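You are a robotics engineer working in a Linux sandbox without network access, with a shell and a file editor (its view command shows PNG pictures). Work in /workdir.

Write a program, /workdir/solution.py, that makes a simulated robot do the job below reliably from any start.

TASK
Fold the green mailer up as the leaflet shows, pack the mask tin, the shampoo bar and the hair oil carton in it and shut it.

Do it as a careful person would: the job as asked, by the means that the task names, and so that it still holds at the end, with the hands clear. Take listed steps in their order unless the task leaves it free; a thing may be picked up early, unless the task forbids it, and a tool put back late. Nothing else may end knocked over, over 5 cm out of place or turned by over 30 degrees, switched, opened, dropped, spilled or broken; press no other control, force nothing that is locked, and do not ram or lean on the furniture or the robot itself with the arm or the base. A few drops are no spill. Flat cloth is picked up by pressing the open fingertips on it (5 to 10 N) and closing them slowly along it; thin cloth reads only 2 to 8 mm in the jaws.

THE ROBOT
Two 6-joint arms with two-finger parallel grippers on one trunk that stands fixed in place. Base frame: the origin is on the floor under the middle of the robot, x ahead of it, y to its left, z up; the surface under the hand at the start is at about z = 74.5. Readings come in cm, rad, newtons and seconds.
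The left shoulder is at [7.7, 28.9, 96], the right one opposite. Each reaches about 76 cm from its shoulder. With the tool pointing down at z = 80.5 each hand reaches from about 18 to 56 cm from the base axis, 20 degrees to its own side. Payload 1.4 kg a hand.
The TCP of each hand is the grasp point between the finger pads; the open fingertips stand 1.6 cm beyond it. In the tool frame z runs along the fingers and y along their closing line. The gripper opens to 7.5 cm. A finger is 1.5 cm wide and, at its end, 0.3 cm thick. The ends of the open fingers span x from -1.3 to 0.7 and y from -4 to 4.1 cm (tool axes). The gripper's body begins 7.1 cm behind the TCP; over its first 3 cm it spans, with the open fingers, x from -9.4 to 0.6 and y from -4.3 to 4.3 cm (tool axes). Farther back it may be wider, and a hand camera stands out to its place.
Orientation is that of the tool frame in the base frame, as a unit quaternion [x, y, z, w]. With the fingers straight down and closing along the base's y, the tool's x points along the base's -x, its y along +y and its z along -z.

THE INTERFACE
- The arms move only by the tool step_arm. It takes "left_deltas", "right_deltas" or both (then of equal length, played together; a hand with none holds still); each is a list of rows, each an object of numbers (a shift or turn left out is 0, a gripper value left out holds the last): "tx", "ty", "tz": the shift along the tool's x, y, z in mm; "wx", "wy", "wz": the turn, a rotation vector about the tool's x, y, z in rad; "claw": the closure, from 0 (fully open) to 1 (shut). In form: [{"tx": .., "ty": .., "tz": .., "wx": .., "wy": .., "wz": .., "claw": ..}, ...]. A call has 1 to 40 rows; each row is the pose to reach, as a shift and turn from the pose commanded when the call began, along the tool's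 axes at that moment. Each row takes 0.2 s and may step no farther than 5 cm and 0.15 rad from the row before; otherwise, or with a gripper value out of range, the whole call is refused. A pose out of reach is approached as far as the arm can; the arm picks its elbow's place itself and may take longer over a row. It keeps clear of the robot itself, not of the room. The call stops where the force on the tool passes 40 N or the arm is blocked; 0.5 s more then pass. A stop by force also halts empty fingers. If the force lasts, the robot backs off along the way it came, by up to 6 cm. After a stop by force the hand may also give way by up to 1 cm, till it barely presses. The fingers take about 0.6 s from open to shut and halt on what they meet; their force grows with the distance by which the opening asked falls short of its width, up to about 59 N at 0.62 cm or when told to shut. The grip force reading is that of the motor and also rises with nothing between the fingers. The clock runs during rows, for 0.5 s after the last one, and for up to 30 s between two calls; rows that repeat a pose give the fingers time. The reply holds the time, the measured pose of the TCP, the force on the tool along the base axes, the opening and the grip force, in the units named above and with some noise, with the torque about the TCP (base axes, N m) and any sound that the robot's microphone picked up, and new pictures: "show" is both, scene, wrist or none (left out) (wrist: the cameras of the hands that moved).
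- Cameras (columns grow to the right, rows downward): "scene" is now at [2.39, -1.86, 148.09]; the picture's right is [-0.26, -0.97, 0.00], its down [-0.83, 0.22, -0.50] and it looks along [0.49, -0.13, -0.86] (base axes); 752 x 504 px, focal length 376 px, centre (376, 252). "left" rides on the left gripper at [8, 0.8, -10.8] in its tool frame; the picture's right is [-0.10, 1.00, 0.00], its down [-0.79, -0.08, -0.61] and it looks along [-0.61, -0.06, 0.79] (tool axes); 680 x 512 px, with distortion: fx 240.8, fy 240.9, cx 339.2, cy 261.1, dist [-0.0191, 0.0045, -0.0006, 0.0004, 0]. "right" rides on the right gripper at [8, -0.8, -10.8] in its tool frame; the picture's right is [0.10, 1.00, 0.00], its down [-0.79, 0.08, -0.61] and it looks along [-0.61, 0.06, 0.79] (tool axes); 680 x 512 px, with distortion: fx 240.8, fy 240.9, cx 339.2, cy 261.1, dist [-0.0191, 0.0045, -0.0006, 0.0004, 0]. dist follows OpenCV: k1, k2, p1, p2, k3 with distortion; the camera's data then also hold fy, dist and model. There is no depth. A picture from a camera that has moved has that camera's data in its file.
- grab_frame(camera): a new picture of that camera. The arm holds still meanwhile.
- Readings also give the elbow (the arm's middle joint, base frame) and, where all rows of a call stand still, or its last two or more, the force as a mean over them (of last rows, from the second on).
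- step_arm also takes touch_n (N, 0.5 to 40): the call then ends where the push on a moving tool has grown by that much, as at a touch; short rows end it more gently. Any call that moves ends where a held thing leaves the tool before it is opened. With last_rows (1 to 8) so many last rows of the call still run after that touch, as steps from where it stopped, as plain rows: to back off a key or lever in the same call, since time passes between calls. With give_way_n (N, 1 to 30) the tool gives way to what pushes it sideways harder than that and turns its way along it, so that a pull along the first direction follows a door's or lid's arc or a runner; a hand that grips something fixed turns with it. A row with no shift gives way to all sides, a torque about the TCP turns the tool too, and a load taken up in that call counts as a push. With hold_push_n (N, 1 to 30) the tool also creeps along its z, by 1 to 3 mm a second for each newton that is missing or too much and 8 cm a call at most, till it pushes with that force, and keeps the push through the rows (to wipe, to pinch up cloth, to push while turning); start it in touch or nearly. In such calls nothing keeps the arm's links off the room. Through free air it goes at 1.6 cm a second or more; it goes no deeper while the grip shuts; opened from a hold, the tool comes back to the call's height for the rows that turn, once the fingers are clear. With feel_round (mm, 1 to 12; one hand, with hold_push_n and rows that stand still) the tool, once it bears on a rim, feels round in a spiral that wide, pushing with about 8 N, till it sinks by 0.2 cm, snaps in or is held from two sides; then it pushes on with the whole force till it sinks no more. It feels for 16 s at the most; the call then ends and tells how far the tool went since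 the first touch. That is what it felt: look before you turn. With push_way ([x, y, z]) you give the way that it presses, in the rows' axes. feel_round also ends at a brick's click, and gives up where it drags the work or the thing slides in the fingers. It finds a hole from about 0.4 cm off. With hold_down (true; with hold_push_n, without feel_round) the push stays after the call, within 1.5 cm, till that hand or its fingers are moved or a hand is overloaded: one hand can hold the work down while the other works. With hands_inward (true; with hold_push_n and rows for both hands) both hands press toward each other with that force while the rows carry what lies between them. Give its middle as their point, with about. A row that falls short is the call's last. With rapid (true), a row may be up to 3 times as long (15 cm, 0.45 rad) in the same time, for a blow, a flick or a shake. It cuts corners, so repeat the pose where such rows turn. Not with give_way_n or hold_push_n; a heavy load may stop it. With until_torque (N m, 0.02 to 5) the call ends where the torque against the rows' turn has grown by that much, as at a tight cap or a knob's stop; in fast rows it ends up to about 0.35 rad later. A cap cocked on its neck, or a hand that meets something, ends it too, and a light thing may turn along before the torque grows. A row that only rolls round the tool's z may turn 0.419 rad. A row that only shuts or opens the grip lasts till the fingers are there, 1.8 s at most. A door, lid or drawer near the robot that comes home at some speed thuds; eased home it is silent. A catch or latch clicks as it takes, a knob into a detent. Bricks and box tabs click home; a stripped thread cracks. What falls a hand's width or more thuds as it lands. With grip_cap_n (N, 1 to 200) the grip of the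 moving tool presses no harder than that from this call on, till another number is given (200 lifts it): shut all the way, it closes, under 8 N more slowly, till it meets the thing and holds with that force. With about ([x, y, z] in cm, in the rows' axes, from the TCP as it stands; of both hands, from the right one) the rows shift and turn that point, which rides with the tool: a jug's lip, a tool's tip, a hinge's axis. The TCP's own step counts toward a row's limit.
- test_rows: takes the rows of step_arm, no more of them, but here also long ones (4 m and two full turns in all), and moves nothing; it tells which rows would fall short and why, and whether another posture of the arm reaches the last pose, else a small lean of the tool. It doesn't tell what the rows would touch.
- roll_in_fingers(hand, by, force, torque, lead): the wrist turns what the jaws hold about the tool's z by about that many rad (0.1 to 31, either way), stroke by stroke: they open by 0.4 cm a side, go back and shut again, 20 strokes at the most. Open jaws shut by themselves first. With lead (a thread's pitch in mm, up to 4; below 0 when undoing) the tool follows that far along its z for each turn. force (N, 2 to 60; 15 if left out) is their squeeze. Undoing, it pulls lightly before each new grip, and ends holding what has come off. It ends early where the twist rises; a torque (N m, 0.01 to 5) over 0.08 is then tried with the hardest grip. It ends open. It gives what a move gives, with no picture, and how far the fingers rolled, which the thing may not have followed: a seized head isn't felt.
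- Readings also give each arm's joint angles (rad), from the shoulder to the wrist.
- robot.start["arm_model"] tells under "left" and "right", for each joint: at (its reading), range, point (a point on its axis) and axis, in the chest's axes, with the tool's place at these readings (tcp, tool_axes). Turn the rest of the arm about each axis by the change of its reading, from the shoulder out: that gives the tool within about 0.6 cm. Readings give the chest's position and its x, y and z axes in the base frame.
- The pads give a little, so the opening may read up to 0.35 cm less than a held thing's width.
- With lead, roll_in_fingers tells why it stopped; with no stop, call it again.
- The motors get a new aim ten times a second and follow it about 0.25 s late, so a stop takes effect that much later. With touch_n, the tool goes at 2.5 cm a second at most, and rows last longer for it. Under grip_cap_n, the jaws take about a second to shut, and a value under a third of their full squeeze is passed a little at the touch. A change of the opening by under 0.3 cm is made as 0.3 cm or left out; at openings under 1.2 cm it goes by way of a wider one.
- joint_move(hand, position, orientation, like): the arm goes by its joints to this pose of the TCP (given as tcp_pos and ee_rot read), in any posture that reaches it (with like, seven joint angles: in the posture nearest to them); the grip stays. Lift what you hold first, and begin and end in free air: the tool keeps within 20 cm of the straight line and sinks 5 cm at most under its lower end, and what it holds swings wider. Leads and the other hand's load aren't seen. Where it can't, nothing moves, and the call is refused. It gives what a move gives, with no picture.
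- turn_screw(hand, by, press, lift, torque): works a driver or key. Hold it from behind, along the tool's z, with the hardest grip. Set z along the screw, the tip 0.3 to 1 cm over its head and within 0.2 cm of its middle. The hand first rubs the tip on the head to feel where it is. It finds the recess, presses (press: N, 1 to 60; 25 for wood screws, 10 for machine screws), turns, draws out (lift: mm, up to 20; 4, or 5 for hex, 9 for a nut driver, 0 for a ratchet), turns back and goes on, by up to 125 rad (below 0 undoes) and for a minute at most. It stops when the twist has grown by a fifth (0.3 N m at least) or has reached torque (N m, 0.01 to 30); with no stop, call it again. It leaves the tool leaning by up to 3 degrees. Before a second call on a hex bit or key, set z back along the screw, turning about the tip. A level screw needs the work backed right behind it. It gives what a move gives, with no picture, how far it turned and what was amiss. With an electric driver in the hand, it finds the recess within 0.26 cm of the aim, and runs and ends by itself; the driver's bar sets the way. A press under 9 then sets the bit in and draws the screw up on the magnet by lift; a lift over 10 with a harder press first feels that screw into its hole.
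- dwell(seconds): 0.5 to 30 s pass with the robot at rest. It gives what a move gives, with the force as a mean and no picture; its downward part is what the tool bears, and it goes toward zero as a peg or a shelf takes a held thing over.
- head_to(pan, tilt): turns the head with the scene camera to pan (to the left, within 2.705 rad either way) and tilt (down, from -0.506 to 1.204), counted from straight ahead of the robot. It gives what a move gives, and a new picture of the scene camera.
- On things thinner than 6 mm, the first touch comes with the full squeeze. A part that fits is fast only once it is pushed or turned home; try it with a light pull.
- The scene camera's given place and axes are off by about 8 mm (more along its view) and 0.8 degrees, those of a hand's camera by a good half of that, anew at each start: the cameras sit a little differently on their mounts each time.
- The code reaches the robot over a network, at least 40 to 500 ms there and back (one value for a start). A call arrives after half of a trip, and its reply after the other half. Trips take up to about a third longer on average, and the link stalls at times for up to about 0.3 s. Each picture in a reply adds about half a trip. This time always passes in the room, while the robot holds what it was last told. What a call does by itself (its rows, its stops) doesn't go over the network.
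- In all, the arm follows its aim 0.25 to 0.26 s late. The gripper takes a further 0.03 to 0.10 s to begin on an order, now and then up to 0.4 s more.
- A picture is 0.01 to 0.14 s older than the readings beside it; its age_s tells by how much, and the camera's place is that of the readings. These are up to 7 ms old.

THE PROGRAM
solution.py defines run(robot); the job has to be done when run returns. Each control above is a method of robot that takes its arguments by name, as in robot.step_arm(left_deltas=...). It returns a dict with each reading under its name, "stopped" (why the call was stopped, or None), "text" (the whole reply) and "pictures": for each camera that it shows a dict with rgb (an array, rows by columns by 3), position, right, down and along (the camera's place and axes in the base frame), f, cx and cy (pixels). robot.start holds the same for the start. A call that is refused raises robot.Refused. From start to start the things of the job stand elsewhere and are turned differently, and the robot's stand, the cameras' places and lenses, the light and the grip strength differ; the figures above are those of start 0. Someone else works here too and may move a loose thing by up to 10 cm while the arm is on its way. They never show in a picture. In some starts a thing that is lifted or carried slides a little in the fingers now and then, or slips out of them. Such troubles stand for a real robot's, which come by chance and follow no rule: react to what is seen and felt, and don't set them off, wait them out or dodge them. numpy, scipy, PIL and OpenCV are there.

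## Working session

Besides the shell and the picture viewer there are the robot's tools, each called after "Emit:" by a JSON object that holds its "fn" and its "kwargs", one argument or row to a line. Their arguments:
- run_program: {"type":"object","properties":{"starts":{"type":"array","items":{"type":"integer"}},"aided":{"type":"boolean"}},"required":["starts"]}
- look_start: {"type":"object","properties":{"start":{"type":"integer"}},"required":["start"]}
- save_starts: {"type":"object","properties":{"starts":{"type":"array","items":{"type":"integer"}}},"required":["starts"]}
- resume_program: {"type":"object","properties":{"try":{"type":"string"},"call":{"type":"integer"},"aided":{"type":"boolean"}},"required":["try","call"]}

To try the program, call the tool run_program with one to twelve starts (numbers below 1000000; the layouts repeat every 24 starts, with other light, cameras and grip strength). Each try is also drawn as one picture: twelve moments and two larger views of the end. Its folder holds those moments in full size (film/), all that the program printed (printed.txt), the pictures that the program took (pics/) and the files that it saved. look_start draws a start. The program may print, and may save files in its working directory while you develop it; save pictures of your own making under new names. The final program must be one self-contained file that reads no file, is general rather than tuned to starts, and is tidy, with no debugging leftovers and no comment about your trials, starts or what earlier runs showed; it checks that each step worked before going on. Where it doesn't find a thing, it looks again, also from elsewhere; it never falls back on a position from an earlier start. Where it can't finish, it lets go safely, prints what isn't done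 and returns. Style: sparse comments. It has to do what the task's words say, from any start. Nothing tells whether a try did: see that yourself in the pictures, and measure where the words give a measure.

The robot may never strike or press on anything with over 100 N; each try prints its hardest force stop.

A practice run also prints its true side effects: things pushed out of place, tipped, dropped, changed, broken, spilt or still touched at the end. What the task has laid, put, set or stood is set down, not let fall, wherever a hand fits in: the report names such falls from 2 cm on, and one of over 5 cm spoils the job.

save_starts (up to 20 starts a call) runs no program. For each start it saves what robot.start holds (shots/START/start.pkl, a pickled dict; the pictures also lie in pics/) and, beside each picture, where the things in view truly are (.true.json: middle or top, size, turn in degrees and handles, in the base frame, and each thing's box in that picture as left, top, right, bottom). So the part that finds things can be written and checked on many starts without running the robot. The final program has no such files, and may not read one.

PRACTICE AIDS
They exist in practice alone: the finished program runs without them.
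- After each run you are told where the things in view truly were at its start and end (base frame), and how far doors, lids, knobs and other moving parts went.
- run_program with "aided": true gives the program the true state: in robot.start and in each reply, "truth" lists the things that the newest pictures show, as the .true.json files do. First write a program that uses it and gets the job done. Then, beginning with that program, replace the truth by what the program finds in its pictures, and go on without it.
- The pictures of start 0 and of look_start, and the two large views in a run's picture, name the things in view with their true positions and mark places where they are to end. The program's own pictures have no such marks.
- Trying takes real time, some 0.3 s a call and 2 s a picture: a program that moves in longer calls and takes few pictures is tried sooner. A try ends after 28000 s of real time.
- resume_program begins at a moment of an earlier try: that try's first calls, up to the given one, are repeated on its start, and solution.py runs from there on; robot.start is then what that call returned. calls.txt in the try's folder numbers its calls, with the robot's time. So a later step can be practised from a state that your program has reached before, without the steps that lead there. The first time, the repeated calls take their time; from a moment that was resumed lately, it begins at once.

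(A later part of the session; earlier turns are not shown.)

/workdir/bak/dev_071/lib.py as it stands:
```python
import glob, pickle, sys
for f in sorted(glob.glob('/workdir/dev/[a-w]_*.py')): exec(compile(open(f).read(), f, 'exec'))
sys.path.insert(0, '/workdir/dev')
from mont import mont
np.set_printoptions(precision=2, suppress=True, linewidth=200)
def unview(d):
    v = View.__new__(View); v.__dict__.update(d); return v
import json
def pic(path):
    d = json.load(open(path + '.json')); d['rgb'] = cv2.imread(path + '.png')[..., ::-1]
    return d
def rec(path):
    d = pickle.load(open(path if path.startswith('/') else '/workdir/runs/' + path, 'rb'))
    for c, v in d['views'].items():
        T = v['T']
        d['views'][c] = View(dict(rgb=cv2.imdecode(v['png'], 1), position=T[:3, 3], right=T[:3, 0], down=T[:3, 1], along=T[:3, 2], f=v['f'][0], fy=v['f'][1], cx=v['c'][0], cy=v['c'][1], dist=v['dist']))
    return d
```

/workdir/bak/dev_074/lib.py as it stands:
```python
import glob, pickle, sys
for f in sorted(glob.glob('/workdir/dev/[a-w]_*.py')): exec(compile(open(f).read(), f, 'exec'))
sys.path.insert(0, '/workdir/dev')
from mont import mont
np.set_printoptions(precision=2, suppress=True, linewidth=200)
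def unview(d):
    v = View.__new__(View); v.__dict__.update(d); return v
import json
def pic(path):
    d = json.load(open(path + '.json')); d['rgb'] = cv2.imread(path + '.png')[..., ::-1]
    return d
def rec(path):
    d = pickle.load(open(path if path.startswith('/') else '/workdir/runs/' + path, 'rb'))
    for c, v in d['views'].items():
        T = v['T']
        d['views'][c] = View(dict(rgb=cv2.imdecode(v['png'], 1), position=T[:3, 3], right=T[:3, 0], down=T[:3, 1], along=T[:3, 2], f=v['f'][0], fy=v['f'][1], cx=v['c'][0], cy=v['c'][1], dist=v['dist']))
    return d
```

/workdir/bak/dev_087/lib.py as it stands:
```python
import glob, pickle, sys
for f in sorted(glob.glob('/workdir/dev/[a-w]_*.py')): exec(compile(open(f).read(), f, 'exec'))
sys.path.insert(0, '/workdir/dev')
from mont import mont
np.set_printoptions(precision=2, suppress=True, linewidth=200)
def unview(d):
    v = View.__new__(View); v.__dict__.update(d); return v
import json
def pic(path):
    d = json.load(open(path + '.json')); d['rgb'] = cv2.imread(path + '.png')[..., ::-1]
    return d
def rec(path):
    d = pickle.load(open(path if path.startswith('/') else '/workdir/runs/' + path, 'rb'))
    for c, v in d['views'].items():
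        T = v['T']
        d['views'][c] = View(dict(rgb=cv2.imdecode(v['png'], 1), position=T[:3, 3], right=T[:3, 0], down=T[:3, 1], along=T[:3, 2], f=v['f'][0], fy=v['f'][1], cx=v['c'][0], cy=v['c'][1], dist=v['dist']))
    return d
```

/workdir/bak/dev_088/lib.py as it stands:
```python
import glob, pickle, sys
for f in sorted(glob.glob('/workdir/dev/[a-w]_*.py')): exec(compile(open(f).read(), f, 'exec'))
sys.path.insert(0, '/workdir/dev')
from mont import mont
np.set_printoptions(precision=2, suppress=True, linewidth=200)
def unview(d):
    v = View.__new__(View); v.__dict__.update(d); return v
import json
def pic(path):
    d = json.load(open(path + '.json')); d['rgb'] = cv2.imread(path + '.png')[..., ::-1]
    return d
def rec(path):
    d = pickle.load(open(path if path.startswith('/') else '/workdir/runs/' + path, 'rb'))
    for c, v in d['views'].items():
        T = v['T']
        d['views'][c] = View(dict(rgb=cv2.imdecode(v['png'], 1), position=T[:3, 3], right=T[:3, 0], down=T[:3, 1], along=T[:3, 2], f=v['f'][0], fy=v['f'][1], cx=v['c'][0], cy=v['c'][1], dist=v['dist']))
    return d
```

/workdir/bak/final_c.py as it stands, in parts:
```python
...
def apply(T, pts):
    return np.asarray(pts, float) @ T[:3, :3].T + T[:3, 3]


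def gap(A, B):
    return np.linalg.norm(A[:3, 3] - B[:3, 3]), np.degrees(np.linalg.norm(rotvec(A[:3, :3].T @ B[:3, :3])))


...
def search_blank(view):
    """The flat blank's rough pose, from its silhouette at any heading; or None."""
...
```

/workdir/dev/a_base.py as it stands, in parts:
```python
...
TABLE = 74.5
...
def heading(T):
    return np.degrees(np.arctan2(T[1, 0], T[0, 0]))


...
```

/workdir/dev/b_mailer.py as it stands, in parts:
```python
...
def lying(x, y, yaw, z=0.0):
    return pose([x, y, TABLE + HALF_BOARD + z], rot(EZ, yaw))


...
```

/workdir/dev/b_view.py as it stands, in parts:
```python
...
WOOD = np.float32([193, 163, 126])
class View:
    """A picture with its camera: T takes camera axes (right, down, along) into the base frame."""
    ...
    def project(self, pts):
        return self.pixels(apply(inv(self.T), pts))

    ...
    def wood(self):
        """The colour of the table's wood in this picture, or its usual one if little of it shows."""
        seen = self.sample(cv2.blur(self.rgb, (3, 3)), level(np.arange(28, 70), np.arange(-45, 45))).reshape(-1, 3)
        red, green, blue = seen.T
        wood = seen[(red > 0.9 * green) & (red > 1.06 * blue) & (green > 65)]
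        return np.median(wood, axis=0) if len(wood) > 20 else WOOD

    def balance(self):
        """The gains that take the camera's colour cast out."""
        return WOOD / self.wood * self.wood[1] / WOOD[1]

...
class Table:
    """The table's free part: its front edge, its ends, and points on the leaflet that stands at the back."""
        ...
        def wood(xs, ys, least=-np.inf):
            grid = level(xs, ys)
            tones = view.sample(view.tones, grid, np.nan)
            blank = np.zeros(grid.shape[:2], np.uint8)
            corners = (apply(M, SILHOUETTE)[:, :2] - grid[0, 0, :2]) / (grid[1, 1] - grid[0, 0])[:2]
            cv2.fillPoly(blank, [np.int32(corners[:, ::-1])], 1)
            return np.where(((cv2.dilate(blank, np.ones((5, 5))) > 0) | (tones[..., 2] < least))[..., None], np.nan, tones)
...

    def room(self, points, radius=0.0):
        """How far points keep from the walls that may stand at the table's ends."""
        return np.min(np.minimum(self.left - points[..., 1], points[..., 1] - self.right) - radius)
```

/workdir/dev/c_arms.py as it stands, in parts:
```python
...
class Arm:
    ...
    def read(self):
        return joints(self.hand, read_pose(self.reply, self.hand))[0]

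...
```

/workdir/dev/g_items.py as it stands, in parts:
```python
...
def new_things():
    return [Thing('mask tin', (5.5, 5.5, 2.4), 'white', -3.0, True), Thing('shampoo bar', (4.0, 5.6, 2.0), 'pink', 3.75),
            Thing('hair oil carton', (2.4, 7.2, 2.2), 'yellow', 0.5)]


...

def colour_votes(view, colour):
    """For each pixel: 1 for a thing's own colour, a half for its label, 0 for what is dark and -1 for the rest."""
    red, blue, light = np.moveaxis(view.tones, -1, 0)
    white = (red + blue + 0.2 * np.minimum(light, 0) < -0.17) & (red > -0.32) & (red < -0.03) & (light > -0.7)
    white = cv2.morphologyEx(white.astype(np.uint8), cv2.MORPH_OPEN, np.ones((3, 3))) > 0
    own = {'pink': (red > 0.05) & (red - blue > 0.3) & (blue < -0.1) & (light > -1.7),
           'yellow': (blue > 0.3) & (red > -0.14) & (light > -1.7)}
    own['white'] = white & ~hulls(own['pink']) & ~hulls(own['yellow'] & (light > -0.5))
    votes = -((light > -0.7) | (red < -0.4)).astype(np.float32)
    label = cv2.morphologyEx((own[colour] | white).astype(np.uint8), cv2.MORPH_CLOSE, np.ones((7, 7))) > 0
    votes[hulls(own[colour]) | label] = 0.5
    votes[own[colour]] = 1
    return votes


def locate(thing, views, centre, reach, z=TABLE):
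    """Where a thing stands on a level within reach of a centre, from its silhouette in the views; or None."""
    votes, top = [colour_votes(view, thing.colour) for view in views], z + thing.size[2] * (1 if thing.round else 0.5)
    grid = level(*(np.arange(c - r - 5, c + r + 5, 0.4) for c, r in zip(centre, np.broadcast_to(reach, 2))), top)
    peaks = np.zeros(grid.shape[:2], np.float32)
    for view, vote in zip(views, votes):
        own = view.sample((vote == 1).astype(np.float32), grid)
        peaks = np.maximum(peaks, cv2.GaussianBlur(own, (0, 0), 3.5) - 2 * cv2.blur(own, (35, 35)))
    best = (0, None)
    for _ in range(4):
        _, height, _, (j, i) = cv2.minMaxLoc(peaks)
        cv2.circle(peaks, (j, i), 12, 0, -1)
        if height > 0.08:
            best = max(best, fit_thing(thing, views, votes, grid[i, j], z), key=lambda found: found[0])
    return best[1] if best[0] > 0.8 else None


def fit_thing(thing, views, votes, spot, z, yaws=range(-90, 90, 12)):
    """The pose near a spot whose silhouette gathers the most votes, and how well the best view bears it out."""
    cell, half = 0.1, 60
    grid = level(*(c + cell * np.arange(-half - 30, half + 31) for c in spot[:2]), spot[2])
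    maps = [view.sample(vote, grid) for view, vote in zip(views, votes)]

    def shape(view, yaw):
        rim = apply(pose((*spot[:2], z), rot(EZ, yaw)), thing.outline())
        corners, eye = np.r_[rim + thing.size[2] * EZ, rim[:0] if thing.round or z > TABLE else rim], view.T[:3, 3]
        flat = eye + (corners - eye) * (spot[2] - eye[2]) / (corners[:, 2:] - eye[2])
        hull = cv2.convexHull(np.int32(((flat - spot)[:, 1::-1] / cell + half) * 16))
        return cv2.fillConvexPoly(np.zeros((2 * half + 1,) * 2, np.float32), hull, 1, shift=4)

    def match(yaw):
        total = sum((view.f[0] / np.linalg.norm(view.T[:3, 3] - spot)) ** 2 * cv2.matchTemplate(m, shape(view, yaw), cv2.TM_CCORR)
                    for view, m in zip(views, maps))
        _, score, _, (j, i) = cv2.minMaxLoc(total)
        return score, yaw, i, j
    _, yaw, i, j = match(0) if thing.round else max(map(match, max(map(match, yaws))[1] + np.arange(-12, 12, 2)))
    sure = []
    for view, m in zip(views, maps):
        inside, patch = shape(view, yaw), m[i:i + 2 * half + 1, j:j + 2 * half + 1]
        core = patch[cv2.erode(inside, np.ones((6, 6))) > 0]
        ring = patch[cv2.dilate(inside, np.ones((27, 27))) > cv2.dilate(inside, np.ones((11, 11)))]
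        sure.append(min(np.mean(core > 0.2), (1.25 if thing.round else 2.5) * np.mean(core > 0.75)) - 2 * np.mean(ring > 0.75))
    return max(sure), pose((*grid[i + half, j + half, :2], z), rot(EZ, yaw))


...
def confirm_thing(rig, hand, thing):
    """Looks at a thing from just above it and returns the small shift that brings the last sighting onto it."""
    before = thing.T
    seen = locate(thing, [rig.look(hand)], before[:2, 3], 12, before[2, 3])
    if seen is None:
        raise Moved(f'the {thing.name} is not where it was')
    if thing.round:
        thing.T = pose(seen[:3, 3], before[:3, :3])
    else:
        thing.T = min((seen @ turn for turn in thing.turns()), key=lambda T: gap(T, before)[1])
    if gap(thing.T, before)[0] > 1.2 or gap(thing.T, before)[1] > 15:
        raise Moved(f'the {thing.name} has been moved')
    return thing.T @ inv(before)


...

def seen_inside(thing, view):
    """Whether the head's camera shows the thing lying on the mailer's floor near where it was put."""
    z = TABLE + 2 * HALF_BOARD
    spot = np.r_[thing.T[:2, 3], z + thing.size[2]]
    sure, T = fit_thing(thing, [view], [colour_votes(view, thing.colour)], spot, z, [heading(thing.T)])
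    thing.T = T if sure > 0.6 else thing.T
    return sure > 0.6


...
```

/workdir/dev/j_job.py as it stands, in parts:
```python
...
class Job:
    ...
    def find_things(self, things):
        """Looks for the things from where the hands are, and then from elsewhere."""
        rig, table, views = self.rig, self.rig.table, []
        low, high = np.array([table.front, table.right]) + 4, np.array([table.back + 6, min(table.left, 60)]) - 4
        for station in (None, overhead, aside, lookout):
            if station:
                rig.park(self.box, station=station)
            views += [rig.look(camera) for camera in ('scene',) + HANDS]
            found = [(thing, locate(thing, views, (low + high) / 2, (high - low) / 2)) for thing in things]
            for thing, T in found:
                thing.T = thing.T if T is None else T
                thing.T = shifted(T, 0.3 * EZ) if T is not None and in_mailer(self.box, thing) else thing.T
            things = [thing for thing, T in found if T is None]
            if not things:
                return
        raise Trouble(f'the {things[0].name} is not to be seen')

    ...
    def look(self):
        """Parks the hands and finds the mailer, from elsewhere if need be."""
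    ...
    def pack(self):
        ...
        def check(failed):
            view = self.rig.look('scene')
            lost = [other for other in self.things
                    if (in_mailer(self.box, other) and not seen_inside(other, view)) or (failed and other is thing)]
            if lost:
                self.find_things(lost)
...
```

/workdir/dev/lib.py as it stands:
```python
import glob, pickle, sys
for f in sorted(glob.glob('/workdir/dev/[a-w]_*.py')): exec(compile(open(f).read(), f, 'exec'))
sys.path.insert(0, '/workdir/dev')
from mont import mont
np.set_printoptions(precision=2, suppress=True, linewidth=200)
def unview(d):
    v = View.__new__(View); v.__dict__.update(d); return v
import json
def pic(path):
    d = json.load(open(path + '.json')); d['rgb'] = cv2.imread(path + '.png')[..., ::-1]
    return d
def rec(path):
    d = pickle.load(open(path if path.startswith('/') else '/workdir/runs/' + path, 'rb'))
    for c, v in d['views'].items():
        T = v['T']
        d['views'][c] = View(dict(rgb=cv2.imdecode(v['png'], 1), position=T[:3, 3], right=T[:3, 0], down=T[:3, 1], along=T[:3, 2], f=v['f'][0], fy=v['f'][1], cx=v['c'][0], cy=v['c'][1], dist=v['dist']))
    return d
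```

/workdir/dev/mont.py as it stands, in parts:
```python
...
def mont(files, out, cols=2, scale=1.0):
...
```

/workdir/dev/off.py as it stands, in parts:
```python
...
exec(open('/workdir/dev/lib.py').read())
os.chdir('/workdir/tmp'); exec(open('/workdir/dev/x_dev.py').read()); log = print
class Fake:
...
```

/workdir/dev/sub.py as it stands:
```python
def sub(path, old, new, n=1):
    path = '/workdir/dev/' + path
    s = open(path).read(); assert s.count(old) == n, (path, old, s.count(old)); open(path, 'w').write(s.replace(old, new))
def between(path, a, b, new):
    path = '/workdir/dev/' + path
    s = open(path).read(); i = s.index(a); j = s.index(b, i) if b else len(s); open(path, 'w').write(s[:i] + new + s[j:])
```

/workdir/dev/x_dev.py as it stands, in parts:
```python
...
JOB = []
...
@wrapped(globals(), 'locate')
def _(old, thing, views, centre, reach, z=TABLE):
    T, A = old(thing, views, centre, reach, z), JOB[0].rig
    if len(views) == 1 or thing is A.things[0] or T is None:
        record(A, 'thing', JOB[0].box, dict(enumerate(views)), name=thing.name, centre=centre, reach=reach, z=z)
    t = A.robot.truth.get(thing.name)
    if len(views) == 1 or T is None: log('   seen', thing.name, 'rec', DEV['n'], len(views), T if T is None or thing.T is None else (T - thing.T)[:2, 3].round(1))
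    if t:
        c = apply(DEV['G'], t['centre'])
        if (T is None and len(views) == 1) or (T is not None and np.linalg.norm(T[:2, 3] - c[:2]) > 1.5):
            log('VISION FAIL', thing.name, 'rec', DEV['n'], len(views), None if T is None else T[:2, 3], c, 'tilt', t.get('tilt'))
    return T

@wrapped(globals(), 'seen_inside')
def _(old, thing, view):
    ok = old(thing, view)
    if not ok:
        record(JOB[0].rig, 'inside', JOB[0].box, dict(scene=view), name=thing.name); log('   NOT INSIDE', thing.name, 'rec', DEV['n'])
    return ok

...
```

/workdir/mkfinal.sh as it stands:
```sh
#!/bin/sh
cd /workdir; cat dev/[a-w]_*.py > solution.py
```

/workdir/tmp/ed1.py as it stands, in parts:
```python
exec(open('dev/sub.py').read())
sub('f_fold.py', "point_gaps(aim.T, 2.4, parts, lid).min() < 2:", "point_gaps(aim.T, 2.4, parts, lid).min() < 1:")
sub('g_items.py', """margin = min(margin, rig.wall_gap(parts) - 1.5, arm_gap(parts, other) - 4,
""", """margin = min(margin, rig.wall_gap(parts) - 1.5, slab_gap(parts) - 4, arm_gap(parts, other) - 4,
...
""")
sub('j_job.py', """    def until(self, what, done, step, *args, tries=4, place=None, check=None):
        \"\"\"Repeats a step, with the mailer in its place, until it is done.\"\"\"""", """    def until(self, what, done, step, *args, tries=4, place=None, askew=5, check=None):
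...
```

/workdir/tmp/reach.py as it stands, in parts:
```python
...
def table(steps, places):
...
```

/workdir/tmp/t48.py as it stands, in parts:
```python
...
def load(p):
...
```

```bash
cd /workdir; cat > tmp/ed2.py <<'E'
exec(open('dev/sub.py').read())
sub('b_view.py', """        return np.median(wood, axis=0) if len(wood) > 20 else WOOD
""", """        warmth = wood[:, 0] - wood[:, 2]
        return np.median(wood[warmth > np.percentile(warmth, 95) / 2.5], axis=0) if len(wood) > 20 else WOOD
""")
sub('b_view.py', '''    def room(self, points, radius=0.0):
''', '''    def past_edges(self, view):
        """Which pixels of a view look past the table's ends or its front edge, at a wall or the floor."""
        rows, columns = np.indices(view.green.shape)
        rays = np.dstack([(np.dstack([columns, rows]) - view.c) / view.f, np.ones_like(rows)]) @ view.T[:3, :3].T
        x, y, _ = np.moveaxis(view.T[:3, 3] + rays * (TABLE - view.T[2, 3]) / np.minimum(rays[..., 2:], -1e-3), -1, 0)
        return (x < self.front + 1) | (y < self.right + 1.5) | (y > self.left - 1.5)

    def room(self, points, radius=0.0):
''')
sub('g_items.py', '''def colour_votes(view, colour):
    """For each pixel: 1 for a thing's own colour, a half for its label, 0 for what is dark and -1 for the rest."""
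''', '''def colour_votes(view, colour, table):
    """For each pixel: 1 for a thing's own colour, 0.7 for white that may as well be a wall, a half for a label,
    0 for what is dark and -1 for the rest."""
''')
sub('g_items.py', '''    votes[own[colour]] = 1
''', '''    votes[own[colour]] = 1
    if colour == 'white':
        votes[own[colour] & table.past_edges(view)] = 0.7
''')
sub('g_items.py', "def locate(thing, views, centre, reach, z=TABLE):", "def locate(thing, views, table, centre, reach, z=TABLE):")
sub('g_items.py', """    votes, top = [colour_votes(view, thing.colour) for view in views], z + thing.size[2] * (1 if thing.round else 0.5)
""", """    votes, top = [colour_votes(view, thing.colour, table) for view in views], z + thing.size[2] * (1 if thing.round else 0.5)
""")
sub('g_items.py', """        sure.append(min(np.mean(core > 0.2), (1.25 if thing.round else 2.5) * np.mean(core > 0.75)) - 2 * np.mean(ring > 0.75))
""", """        filled = min(np.mean(core > 0.2), 2.5 * np.mean(core > 0.75), 1.25 * np.mean(core > 0.6) if thing.round else 1)
        sure.append(filled - 2 * np.mean(ring > 0.75))
""")
sub('g_items.py', "locate(thing, [rig.look(hand)], before", "locate(thing, [rig.look(hand)], rig.table, before")
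sub('g_items.py', "def seen_inside(thing, view):", "def seen_inside(thing, view, table):")
sub('g_items.py', "[colour_votes(view, thing.colour)], spot", "[colour_votes(view, thing.colour, table)], spot")
sub('j_job.py', "locate(thing, views, (low", "locate(thing, views, table, (low")
sub('j_job.py', "not seen_inside(other, view))", "not seen_inside(other, view, self.rig.table))")
sub('x_dev.py', """def _(old, thing, views, centre, reach, z=TABLE):
    T, A = old(thing, views, centre, reach, z), JOB[0].rig""", """def _(old, thing, views, table, centre, reach, z=TABLE):
    T, A = old(thing, views, table, centre, reach, z), JOB[0].rig""")
sub('x_dev.py', """def _(old, thing, view):
    ok = old(thing, view)""", """def _(old, thing, view, table):
    ok = old(thing, view, table)""")
E
python3 tmp/ed2.py
cat > tmp/v2b.py <<'E'
exec(open('/workdir/dev/lib.py').read())
old=fit_thing
def fit_thing(*a,**k):
    r=old(*a,**k); print('     fit',round(r[0],2),r[1][:2,3],round(heading(r[1]))); return r
def setup(P,M):
    fs={c:sorted(glob.glob(P+f'*_{c}.png'))[1][:-4] for c in ('scene','right','left')}
    g={c:View(pic(fs[c])).balance() for c in fs}
    sc=[f for f in sorted(glob.glob(P+'*_scene.png'))][4][:-4]
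    t=Table(View(pic(sc),g['scene']),M); print(sc,t.front,t.back,t.right,t.left)
    return g,t
P='/workdir/runs/096_start106/pics/'; g,t=setup(P,lying(48.7,2.7,-45)); tin=new_things()[0]
V=lambda n: View(pic(P+n),g[n.split('_')[1]])
for n in ('435_right','456_right','453_right','475_scene'):
    v=V(n); print(n,v.wood); print('  ->',None if (T:=locate(tin,[v],t,np.array([52,-46.]),12)) is None else T[:2,3])
low, high = np.array([t.front, t.right]) + 4, np.array([t.back + 6, min(t.left, 60)]) - 4
vs=[V(n) for n in ('470_scene','471_left','472_right','475_scene','476_left','477_right')]
print('all',locate(tin,vs,t,(low+high)/2,(high-low)/2))
P='/workdir/runs/096_start108/pics/'; g,t=setup(P,lying(39.8,-6.8,-137)); bar=new_things()[1]
for n in ('151_left','167_left','182_left'):
    v=V(n); print(n,v.wood); print('  ->',None if (T:=locate(bar,[v],t,np.array([30.3,17.2]),12)) is None else T[:2,3])
E
python3 tmp/v2b.py
```

```text
/workdir/runs/096_start106/pics/081_scene 30.5 81.0 -54.0 69.5
435_right [171.25 140.51 104.8 ]
     fit 0.39 [ 53.8 -50. ] 0
     fit -0.05 [ 32.3 -44.7] 0
  -> None
456_right [162.87 130.73  96.63]
     fit 0.54 [ 53.6 -49.4] 0
     fit 0.1 [ 37.1 -49.8] 0
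  -> None
453_right [208.97 175.66 136.58]
     fit 1.0 [ 54.7 -49.1] 0
  -> [ 54.7 -49.1]
475_scene [172.23 144.97 112.49]
     fit 0.98 [ 53.8 -47.8] 0
  -> [ 53.8 -47.8]
     fit 1.0 [ 54.6 -49.1] 0
     fit 0.63 [65.2 45.3] 0
     fit 0.29 [74.9 63. ] 0
     fit 0.48 [60.  36.2] 0
all [[  1.    0.    0.   54.6]
 [  0.    1.    0.  -49.1]
 [  0.    0.    1.   74.5]
 [  0.    0.    0.    1. ]]
/workdir/runs/096_start108/pics/081_scene 25.5 69.0 -60.5 69.5
151_left [232.07 194.69 150.53]
     fit 1.0 [29.4 15.6] 12
     fit 1.0 [29.4 15.6] 14
  -> [29.4 15.6]
167_left [227.87 191.16 147.77]
     fit 1.0 [29.4 15.5] 12
     fit 1.0 [29.4 15.6] 16
  -> [29.4 15.5]
182_left [231.8  194.7  149.23]
     fit 0.98 [29.5 15.6] 12
     fit 0.95 [29.6 14.8] 24
  -> [29.5 15.6]
```

```bash
cd /workdir; cat >> tmp/v2b.py <<'E'
P='/workdir/runs/096_start106/pics/'; g,t=setup(P,lying(48.7,2.7,-45)); ims=[]
for n in ('435_right','456_right','475_scene'):
    v=V(n); vt=colour_votes(v,'white',t); im=np.uint8(np.clip(v.rgb[...,::-1],0,255)); m=np.dstack([(vt+1)*127]*3).astype(np.uint8)
    m[(vt>0.65)&(vt<0.75)]=(255,120,0)
    for p in v.project(np.array([(x,-54,TABLE) for x in range(30,80)])): cv2.circle(im,tuple(np.int32(p).tolist()),2,(0,0,255),-1)
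    ims+=[np.vstack([im[:330],m[:330]])]
mont(ims,'/workdir/tmp/m.png',3,0.7)
E
python3 tmp/v2b.py >/dev/null
```

```text
(no output)
```

View /workdir/tmp/m.png

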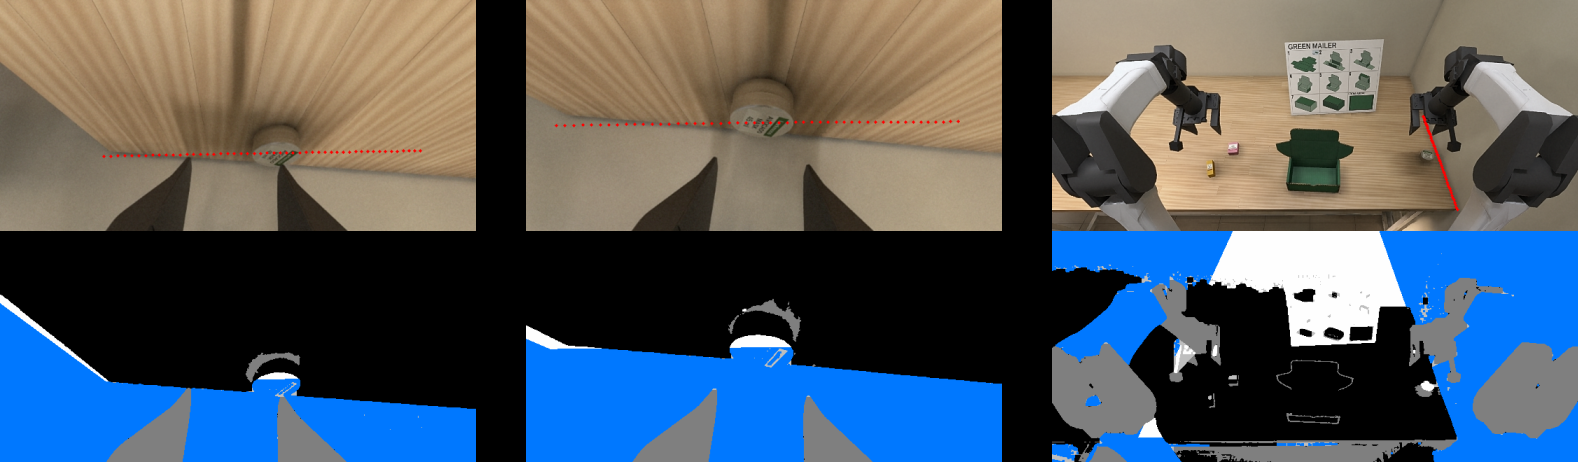

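```bash
cd /workdir; cat > tmp/ed3.py <<'E'
exec(open('dev/sub.py').read())
sub('g_items.py', """        filled = min(np.mean(core > 0.2), 2.5 * np.mean(core > 0.75), 1.25 * np.mean(core > 0.6) if thing.round else 1)
        sure.append(filled - 2 * np.mean(ring > 0.75))
""", """        own, likely, filled = (np.mean(core > least) for least in (0.75, 0.6, 0.2))
        sure.append(min(filled, min(4.5 * own, 1.25 * likely) if thing.round else 2.5 * own) - 2 * np.mean(ring > 0.75))
""")
sub('b_view.py', "(y < self.right + 1.5) | (y > self.left - 1.5)", "(y < self.right + 1) | (y > self.left - 1)")
E
python3 tmp/ed3.py; python3 tmp/v2b.py | head -14
cat > tmp/reg2.py <<'E'
import sys
exec(open('/workdir/dev/recs.py').read())
import pickle, glob, re
from multiprocessing import Pool
OLD={}; exec(compile(open('/workdir/bak/final_c.py').read(),'old','exec'),OLD)
def table_of(f):
    import os
    d=os.path.dirname(f); cps=sorted(glob.glob(d+'/cp_*.pkl'))
    if not cps: return None
    t=Table.__new__(Table); vars(t).update(pickle.load(open(cps[0],'rb'))['table']); return t if hasattr(t,'left') else None
def views(d,V):
    out=[]
    for c,r in d['views'].items():
        out.append(V(dict(rgb=cv2.imdecode(r['png'], 1), position=r['T'][:3, 3], right=r['T'][:3, 0], down=r['T'][:3, 1], along=r['T'][:3, 2], f=r['f'][0], fy=r['f'][1], cx=r['c'][0], cy=r['c'][1], dist=r['dist'])))
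    return out
def one(f):
    try:
        d=pickle.load(open(f,'rb'))
        if d.get('tag')!='thing' or 'centre' not in d: return []
        t=table_of(f)
    except Exception as e: return []
    if t is None: return []
    a,b=views(d,OLD['View']),views(d,View); out=[]
    for th,tho in zip(new_things(),OLD['new_things']()):
        if len(a)>1 or th.name==d['name']:
            A=OLD['locate'](tho,a,d['centre'],d['reach'],d['z']); B=locate(th,b,t,d['centre'],d['reach'],d['z'])
            tr=d['truth'].get(th.name); c=apply(d['G'],tr['centre'])[:2] if tr else None
            err=lambda T: None if T is None else (-1 if c is None else round(float(np.linalg.norm(T[:2,3]-c)),2))
            out.append((f[14:],th.name,len(a),err(A),err(B),None if A is None or B is None else round(gap(A,B)[0],2),max(np.abs(np.log(x.wood/y.wood)).max() for x,y in zip(a,b))))
    return out
fs=sorted(f for f in glob.glob('/workdir/runs/*/rec_*.pkl') if int(f[14:17])>=int(sys.argv[1]))
res=sum(Pool(2).map(one,fs,chunksize=8),[])
print(len(res),'missed old',sum(r[3] is None for r in res),'new',sum(r[4] is None for r in res))
print('wood change',np.percentile([r[6] for r in res],[50,90,99,100]))
for k in (3,4): print(np.percentile([r[k] for r in res if r[k] is not None and r[k]>=0],[50,90,99,100]))
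for r in res:
    if (r[3] is None)!=(r[4] is None) or (r[5] or 0)>0.25: print(*r)
E
time python3 tmp/reg2.py 0
```

```text
/workdir/runs/096_start106/pics/081_scene 30.5 81.0 -54.0 69.5
435_right [171.25 140.51 104.8 ]
     fit 1.0 [ 53.8 -50. ] 0
  -> [ 53.8 -50. ]
456_right [162.87 130.73  96.63]
     fit 1.0 [ 53.6 -49.4] 0
     fit 0.48 [ 37.1 -49.8] 0
  -> [ 53.6 -49.4]
453_right [208.97 175.66 136.58]
     fit 1.0 [ 54.7 -49.1] 0
  -> [ 54.7 -49.1]
475_scene [172.23 144.97 112.49]
     fit 0.98 [ 53.8 -47.8] 0
  -> [ 53.8 -47.8]
499 missed old 74 new 68
wood change [0.   0.02 0.05 0.4 ]
[0.28 0.49 0.65 0.9 ]
[0.28 0.49 0.83 1.1 ]
071_start23/rec_015.pkl mask tin 3 None 0.23 None 0.0048033735
071_start25/rec_011.pkl mask tin 3 None 0.3 None 0.0035460806
071_start25/rec_012.pkl mask tin 3 None 0.3 None 0.0035460806
071_start35/rec_002.pkl hair oil carton 6 0.2 0.51 0.32 0.009940456
074_start66/rec_008.pkl mask tin 3 None 0.43 None 0.0042451597
089_start76/rec_011.pkl mask tin 3 None 1.1 None 0.020056728
089_start76/rec_012.pkl mask tin 3 None 1.1 None 0.020056728
real	3m29.701s
user	5m51.208s
sys	0m27.924s
```

```bash
cd /workdir; cat > tmp/reg3.py <<'E'
exec(open('/workdir/dev/lib.py').read())
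OLD={}; exec(compile(open('/workdir/bak/final_c.py').read(),'old','exec'),OLD)
worst=[]
for d in sorted(glob.glob('/workdir/runs/09[46]_*')+glob.glob('/workdir/runs/088_*')):
    P=d+'/pics/'; row=[]
    for c in ('scene','left','right'):
        fs=sorted(glob.glob(P+f'*_{c}.png')); f=fs[2 if c=='scene' else 1][:-4]
        p=pic(f); a,b=OLD['View'](p).balance(),View(p).balance(); row.append(np.abs(np.log(a/b)).max())
        if c=='scene':
            p2=pic(fs[4][:-4]); va,vb=OLD['View'](p2,a),View(p2,b); M=search_blank(vb)
            if M is not None:
                ta,tb=OLD['Table'](va,M),Table(vb,M)
                diff=[getattr(ta,k)-getattr(tb,k) for k in ('front','back','left','right')]
                if np.abs(diff).max()>0: print(d[14:],diff)
    worst.append(row)
    if max(row)>0.02: print(d[14:],np.round(row,3))
print(len(worst),np.percentile(worst,[50,90,100],axis=0))
E
python3 tmp/reg3.py
cat > tmp/inside.py <<'E'
exec(open('/workdir/dev/lib.py').read())
ims=[]
for d in sorted(glob.glob(f'/workdir/runs/{sys.argv[1]}_*'),key=lambda d:int(d.split('start')[1])):
    fs=sorted(glob.glob(d+'/pics/*_scene.png'),key=lambda f:int(f.split('/')[-1].split('_')[0]))
    col=[]
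    for f in (fs[-int(sys.argv[2])],fs[-1]):
        v=View(pic(f[:-4])); u=v.project(np.array([[42,0,80.]]))[0].astype(int)
        col.append(cv2.resize(cv2.imread(f)[u[1]-60:u[1]+50,u[0]-70:u[0]+70],None,fx=1.7,fy=1.7,interpolation=cv2.INTER_CUBIC))
    im=np.vstack(col); cv2.putText(im,d.split('start')[1],(4,20),0,0.7,(0,0,255),2); ims.append(im)
mont(ims,'/workdir/tmp/m.png',6,1.0)
E
python3 tmp/inside.py 096 5
```

```text
094_start94 [np.float64(0.0), np.float64(-0.5), np.float64(0.0), np.float64(0.0)]
36 [[0.   0.   0.  ]
 [0.   0.   0.  ]
 [0.01 0.01 0.01]]
```

View /workdir/tmp/m.png

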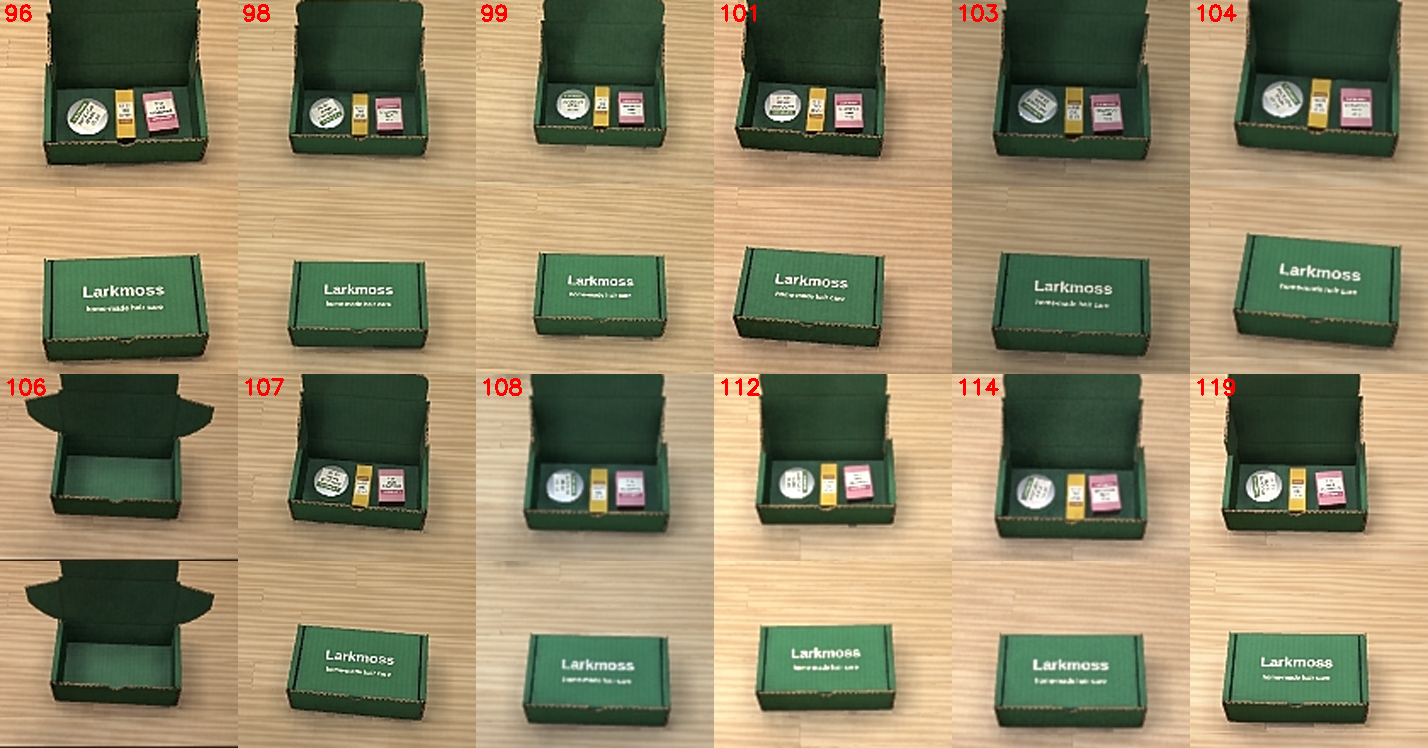

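```bash
cd /workdir; ./mkfinal.sh; awk 'length>130' solution.py; python3 -c "import ast;ast.parse(open('solution.py').read())"; cp solution.py bak/final_d.py; diff bak/final_c.py solution.py
```

```text
                    if (in_mailer(self.box, other) and not seen_inside(other, view, self.rig.table)) or (failed and other is thing)]
364c364,365
<         return np.median(wood, axis=0) if len(wood) > 20 else WOOD
---
>         warmth = wood[:, 0] - wood[:, 2]
>         return np.median(wood[warmth > np.percentile(warmth, 95) / 2.5], axis=0) if len(wood) > 20 else WOOD
495a497,503
>     def past_edges(self, view):
>         """Which pixels of a view look past the table's ends or its front edge, at a wall or the floor."""
>         rows, columns = np.indices(view.green.shape)
>         rays = np.dstack([(np.dstack([columns, rows]) - view.c) / view.f, np.ones_like(rows)]) @ view.T[:3, :3].T
>         x, y, _ = np.moveaxis(view.T[:3, 3] + rays * (TABLE - view.T[2, 3]) / np.minimum(rays[..., 2:], -1e-3), -1, 0)
>         return (x < self.front + 1) | (y < self.right + 1) | (y > self.left - 1)
> 
1692,1693c1700,1702
< def colour_votes(view, colour):
<     """For each pixel: 1 for a thing's own colour, a half for its label, 0 for what is dark and -1 for the rest."""
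---
> def colour_votes(view, colour, table):
>     """For each pixel: 1 for a thing's own colour, 0.7 for white that may as well be a wall, a half for a label,
>     0 for what is dark and -1 for the rest."""
1703a1713,1714
>     if colour == 'white':
>         votes[own[colour] & table.past_edges(view)] = 0.7
1707c1718
< def locate(thing, views, centre, reach, z=TABLE):
---
> def locate(thing, views, table, centre, reach, z=TABLE):
1709c1720
<     votes, top = [colour_votes(view, thing.colour) for view in views], z + thing.size[2] * (1 if thing.round else 0.5)
---
>     votes, top = [colour_votes(view, thing.colour, table) for view in views], z + thing.size[2] * (1 if thing.round else 0.5)
1748c1759,1760
<         sure.append(min(np.mean(core > 0.2), (1.25 if thing.round else 2.5) * np.mean(core > 0.75)) - 2 * np.mean(ring > 0.75))
---
>         own, likely, filled = (np.mean(core > least) for least in (0.75, 0.6, 0.2))
>         sure.append(min(filled, min(4.5 * own, 1.25 * likely) if thing.round else 2.5 * own) - 2 * np.mean(ring > 0.75))
1798c1810
<     seen = locate(thing, [rig.look(hand)], before[:2, 3], 12, before[2, 3])
---
>     seen = locate(thing, [rig.look(hand)], rig.table, before[:2, 3], 12, before[2, 3])
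1848c1860
< def seen_inside(thing, view):
---
> def seen_inside(thing, view, table):
1852c1864
<     sure, T = fit_thing(thing, [view], [colour_votes(view, thing.colour)], spot, z, [heading(thing.T)])
---
>     sure, T = fit_thing(thing, [view], [colour_votes(view, thing.colour, table)], spot, z, [heading(thing.T)])
2051c2063
<             found = [(thing, locate(thing, views, (low + high) / 2, (high - low) / 2)) for thing in things]
---
>             found = [(thing, locate(thing, views, table, (low + high) / 2, (high - low) / 2)) for thing in things]
2155c2167
<                     if (in_mailer(self.box, other) and not seen_inside(other, view)) or (failed and other is thing)]
---
>                     if (in_mailer(self.box, other) and not seen_inside(other, view, self.rig.table)) or (failed and other is thing)]
```

```bash
cd /workdir; cat > tmp/ed4.py <<'E'
exec(open('dev/sub.py').read())
sub('j_job.py', """            view = self.rig.look('scene')
""", """            view, table = self.rig.look('scene'), self.rig.table
""")
sub('j_job.py', "seen_inside(other, view, self.rig.table))", "seen_inside(other, view, table))")
E
python3 tmp/ed4.py; ./mkfinal.sh; awk 'length>130' solution.py; cp solution.py bak/final_d.py
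cat > tmp/si.py <<'E'
exec(open('/workdir/dev/lib.py').read())
for n,(x,y,yaw) in {112:(41.2,2.3,-91),114:(41.3,1.6,-90),99:(41.2,-1,-90)}.items():
    P=f'/workdir/runs/096_start{n}/pics/'
    fs=sorted(glob.glob(P+'*_scene.png')); v0=View(pic(fs[4][:-4])); g=v0.balance(); v0=View(pic(fs[4][:-4]),g)
    t=Table(v0,search_blank(v0)); v=View(pic(fs[-5][:-4]),g); out=[]
    for th in new_things():
        th.T=lying(x,y,yaw)@th.slot; out.append(seen_inside(th,v,t))
    print(n,out)
E
python3 tmp/si.py; grep -n "seen_inside\|locate(" solution.py
```

```text
112 [np.True_, np.True_, np.True_]
114 [np.True_, np.True_, np.True_]
99 [np.True_, np.True_, np.True_]
1718:def locate(thing, views, table, centre, reach, z=TABLE):
1810:    seen = locate(thing, [rig.look(hand)], rig.table, before[:2, 3], 12, before[2, 3])
1860:def seen_inside(thing, view, table):
2063:            found = [(thing, locate(thing, views, table, (low + high) / 2, (high - low) / 2)) for thing in things]
2167:                    if (in_mailer(self.box, other) and not seen_inside(other, view, table)) or (failed and other is thing)]
```

Emit:
{"fn": "run_program", "kwargs": {
  "starts": [130,97,100,102,105,109,110,111,113,115,117,118]
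}}

```text
start 130: the program ran to its end; ended at 1381 s after 676 calls; force stops 0; side effects: none; picture: runs/097_start130/film.png
truly, at the start (base frame, cm): green mailer middle [48.7, 2.7, 74.6], turned -45.0 degrees; mask tin middle [45.8, -24.9, 75.7], turned 92.0 degrees; green mailer inside top [49.0, 3.0, 74.8], turned -45.0 degrees; shampoo bar middle [46.2, 29.9, 75.5], turned 6.0 degrees; hair oil carton middle [37.8, 32.1, 75.6], turned 8.0 degrees; green mailer left inner wall middle [34.7, 16.9, 74.6], turned to 0.0 degrees (shut 90.0, open 0.0); green mailer left wall top middle [37.1, 14.5, 74.6], turned to 0.0 degrees (shut 90.0, open 0.0); green mailer left outer wall middle [39.6, 12.0, 74.6], turned to -0.0 degrees (shut 90.0, open 0.0); green mailer left front ear middle [34.1, 5.2, 74.6], turned to -0.0 degrees (shut 90.0, open 0.0); green mailer front wall middle [42.5, -3.4, 74.6], turned to 0.0 degrees (shut 90.0, open 0.0); green mailer left back ear middle [46.5, 17.4, 74.6], turned to 0.0 degrees (shut 90.0, open 0.0); green mailer right front ear middle [51.0, -11.9, 74.6], turned to -0.0 degrees (shut 90.0, open 0.0); green mailer left lid wing middle [53.4, 22.9, 74.6], turned to 0.0 degrees (shut 90.0, open 0.0); green mailer back wall middle [55.0, 8.9, 74.6], turned to -0.0 degrees (shut 90.0, open 0.0); green mailer right outer wall middle [57.9, -6.5, 74.6], turned to -0.0 degrees (shut 90.0, open 0.0); green mailer lid middle [61.1, 15.0, 74.6], turned to -0.0 degrees (shut 90.0, open 0.0)
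truly, at the end (base frame, cm): green mailer right wall top middle [40.4, -10.6, 81.0], turned to 89.4 degrees (shut 90.0, open 0.0); green mailer left wall top middle [41.6, 8.4, 80.9], turned to 90.9 degrees (shut 90.0, open 0.0); green mailer right outer wall middle [40.3, -10.9, 77.8], turned to 89.6 degrees (shut 90.0, open 0.0); green mailer right lid wing middle [40.5, -9.8, 78.4], turned to 89.1 degrees (shut 90.0, open 0.0); green mailer right inner wall middle [40.4, -10.2, 77.9], turned to 89.9 degrees (shut 90.0, open 0.0); green mailer left outer wall middle [41.7, 8.8, 77.8], turned to 89.6 degrees (shut 90.0, open 0.0); green mailer left lid wing middle [41.7, 7.5, 78.4], turned to 91.5 degrees (shut 90.0, open 0.0); green mailer left inner wall middle [41.6, 8.1, 77.8], turned to 88.4 degrees (shut 90.0, open 0.0); green mailer lid middle [41.0, -1.1, 80.7], turned to 91.3 degrees (shut 90.0, open 0.0); green mailer front wall middle [35.3, -0.7, 77.8], turned to 89.2 degrees (shut 90.0, open 0.0); green mailer back wall middle [46.6, -1.4, 77.8], turned to 91.2 degrees (shut 90.0, open 0.0)
truly, parts that move: green mailer left inner wall turns from 90 (shut) to 0 (open) degrees: 0 at the start, 0 to 105.1 on the way, 88.4 at the end; green mailer left wall top turns from 90 (shut) to 0 (open) degrees: 0 at the start, 0 to 97.3 on the way, 90.9 at the end; green mailer left outer wall turns from 90 (shut) to 0 (open) degrees: -0 at the start, -0.2 to 90.4 on the way, 89.6 at the end; green mailer left front ear turns from 90 (shut) to 0 (open) degrees: -0 at the start, -0 to 159.7 on the way, 89.5 at the end; green mailer front wall turns from 90 (shut) to 0 (open) degrees: 0 at the start, -0.1 to 103.4 on the way, 89.2 at the end; green mailer left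 back ear turns from 90 (shut) to 0 (open) degrees: 0 at the start, -1.7 to 145.7 on the way, 89.5 at the end; green mailer right front ear turns from 90 (shut) to 0 (open) degrees: -0 at the start, -0 to 157.5 on the way, 89.5 at the end; green mailer left lid wing turns from 90 (shut) to 0 (open) degrees: 0 at the start, -0.2 to 154.5 on the way, 91.5 at the end
Trying to pack the shampoo bar: the shampoo bar has been moved.
Trying to pack the shampoo bar: the shampoo bar has been moved.
Trying to pack the shampoo bar: the shampoo bar has been moved.
Trying to pack the shampoo bar: the shampoo bar has been moved.
The mailer is folded, packed and shut.

start 97: the program ran to its end; ended at 1513 s after 675 calls; force stops 0; side effects: none; picture: runs/097_start97/film.png
truly, at the start (base frame, cm): green mailer middle [46.8, 2.9, 74.6], turned 42.0 degrees; mask tin middle [46.9, -21.1, 75.7], turned 101.0 degrees; green mailer inside top [46.5, 3.2, 74.8], turned 42.0 degrees; shampoo bar middle [33.3, 39.8, 75.5], turned -21.0 degrees; hair oil carton middle [54.7, 26.0, 75.6], turned -73.0 degrees; green mailer right lid wing middle [43.1, 23.2, 74.6], turned to 0.0 degrees (shut 90.0, open 0.0); green mailer lid middle [35.0, 15.8, 74.6], turned to -0.0 degrees (shut 90.0, open 0.0); green mailer tuck flap middle [29.4, 21.9, 74.6], turned to -0.0 degrees (shut 90.0, open 0.0); green mailer back wall middle [40.8, 9.4, 74.6], turned to -0.0 degrees (shut 90.0, open 0.0); green mailer right back ear middle [49.8, 17.4, 74.6], turned to 0.0 degrees (shut 90.0, open 0.0); green mailer left lid wing middle [26.8, 8.4, 74.6], turned to 0.0 degrees (shut 90.0, open 0.0); green mailer left back ear middle [32.1, 1.2, 74.6], turned to 0.0 degrees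 (shut 90.0, open 0.0); green mailer right outer wall middle [56.4, 11.7, 74.6], turned to -0.0 degrees (shut 90.0, open 0.0); green mailer right wall top middle [58.9, 14.0, 74.6], turned to 0.0 degrees (shut 90.0, open 0.0); green mailer right inner wall middle [61.5, 16.3, 74.6], turned to 0.0 degrees (shut 90.0, open 0.0); green mailer left outer wall middle [37.2, -5.9, 74.6], turned to -0.0 degrees (shut 90.0, open 0.0)
truly, at the end (base frame, cm): green mailer left wall top middle [42.8, 11.8, 81.0], turned to 90.1 degrees (shut 90.0, open 0.0); green mailer right wall top middle [41.2, -7.2, 80.9], turned to 90.5 degrees (shut 90.0, open 0.0); green mailer left outer wall middle [42.8, 12.2, 77.8], turned to 89.6 degrees (shut 90.0, open 0.0); green mailer left lid wing middle [42.8, 10.9, 78.4], turned to 93.2 degrees (shut 90.0, open 0.0); green mailer left inner wall middle [42.8, 11.4, 77.9], turned to 89.2 degrees (shut 90.0, open 0.0); green mailer right outer wall middle [41.2, -7.5, 77.8], turned to 89.6 degrees (shut 90.0, open 0.0); green mailer right inner wall middle [41.3, -6.8, 77.8], turned to 88.9 degrees (shut 90.0, open 0.0); green mailer right lid wing middle [41.4, -6.1, 78.4], turned to 95.7 degrees (shut 90.0, open 0.0); green mailer lid middle [42.0, 2.3, 80.7], turned to 91.3 degrees (shut 90.0, open 0.0); green mailer front wall middle [36.3, 2.8, 77.8], turned to 89.3 degrees (shut 90.0, open 0.0); green mailer back wall middle [47.6, 1.9, 77.8], turned to 91.1 degrees (shut 90.0, open 0.0)
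truly, parts that move: green mailer right lid wing turns from 90 (shut) to 0 (open) degrees: 0 at the start, 0 to 162.5 on the way, 95.7 at the end; green mailer lid turns from 90 (shut) to 0 (open) degrees: -0 at the start, -11.7 to 91.3 on the way, 91.3 at the end; green mailer tuck flap turns from 90 (shut) to 0 (open) degrees: -0 at the start, -0 to 132 on the way, 88.3 at the end; green mailer back wall turns from 90 (shut) to 0 (open) degrees: -0 at the start, -0 to 136.3 on the way, 91.1 at the end; green mailer right back ear turns from 90 (shut) to 0 (open) degrees: 0 at the start, -3.3 to 149.1 on the way, 90 at the end; green mailer left lid wing turns from 90 (shut) to 0 (open) degrees: 0 at the start, 0 to 156.6 on the way, 93.2 at the end; green mailer left back ear turns from 90 (shut) to 0 (open) degrees: 0 at the start, -3.3 to 150.4 on the way, 89.5 at the end; green mailer right outer wall turns from 90 (shut) to 0 (open) degrees: -0 at the start, -0 to 90.4 on the way, 89.6 at the end
Trying to set the shampoo bar aside: stopped in row 5 (left hand): the held thing left the tool; the commanded pose is now the measured one.
Trying to lift the front wall: the front wall has not risen.
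Trying to pack the hair oil carton: stopped in row 1 (left hand): the held thing left the tool; the commanded pose is now the measured one.
The mailer is folded, packed and shut.

start 100: the program ran to its end; ended at 1306 s after 599 calls; force stops 0; side effects: none; picture: runs/097_start100/film.png
truly, at the start (base frame, cm): green mailer middle [43.2, -0.1, 74.6], turned -104.0 degrees; mask tin middle [45.2, -34.3, 75.7], turned -46.0 degrees; green mailer inside top [43.6, -0.2, 74.8], turned -104.0 degrees; shampoo bar middle [48.9, 29.8, 75.5], turned -90.0 degrees; hair oil carton middle [61.8, 17.9, 75.6], turned -42.0 degrees; green mailer right front ear middle [31.9, -9.6, 74.6], turned to -0.0 degrees (shut 90.0, open 0.0); green mailer left front ear middle [37.8, 13.6, 74.6], turned to -0.0 degrees (shut 90.0, open 0.0); green mailer right outer wall middle [40.1, -12.7, 74.6], turned to -0.0 degrees (shut 90.0, open 0.0); green mailer right wall top middle [39.2, -16.1, 74.6], turned to 0.0 degrees (shut 90.0, open 0.0); green mailer front wall middle [34.7, 2.0, 74.6], turned to 0.0 degrees (shut 90.0, open 0.0); green mailer right inner wall middle [38.4, -19.4, 74.6], turned to 0.0 degrees (shut 90.0, open 0.0); green mailer left wall top middle [47.3, 15.9, 74.6], turned to 0.0 degrees (shut 90.0, open 0.0); green mailer left inner wall middle [48.1, 19.2, 74.6], turned to 0.0 degrees (shut 90.0, open 0.0); green mailer left outer wall middle [46.4, 12.5, 74.6], turned to -0.0 degrees (shut 90.0, open 0.0); green mailer right back ear middle [48.7, -13.9, 74.6], turned to 0.0 degrees (shut 90.0, open 0.0); green mailer back wall middle [51.8, -2.3, 74.6], turned to -0.0 degrees (shut 90.0, open 0.0)
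truly, at the end (base frame, cm): green mailer left wall top middle [41.3, 8.6, 80.9], turned to 90.8 degrees (shut 90.0, open 0.0); green mailer right wall top middle [40.9, -10.5, 81.0], turned to 89.8 degrees (shut 90.0, open 0.0); green mailer left outer wall middle [41.3, 8.9, 77.8], turned to 89.6 degrees (shut 90.0, open 0.0); green mailer right outer wall middle [40.9, -10.8, 77.8], turned to 89.6 degrees (shut 90.0, open 0.0); green mailer left lid wing middle [41.3, 7.7, 78.4], turned to 91.5 degrees (shut 90.0, open 0.0); green mailer right lid wing middle [41.0, -9.6, 78.4], turned to 92.0 degrees (shut 90.0, open 0.0); green mailer left inner wall middle [41.2, 8.2, 77.8], turned to 88.5 degrees (shut 90.0, open 0.0); green mailer right inner wall middle [40.9, -10.1, 77.9], turned to 89.6 degrees (shut 90.0, open 0.0); green mailer lid middle [41.1, -1.0, 80.7], turned to 91.3 degrees (shut 90.0, open 0.0); green mailer front wall middle [35.4, -0.9, 77.8], turned to 89.3 degrees (shut 90.0, open 0.0); green mailer back wall middle [46.7, -1.1, 77.8], turned to 91.1 degrees (shut 90.0, open 0.0)
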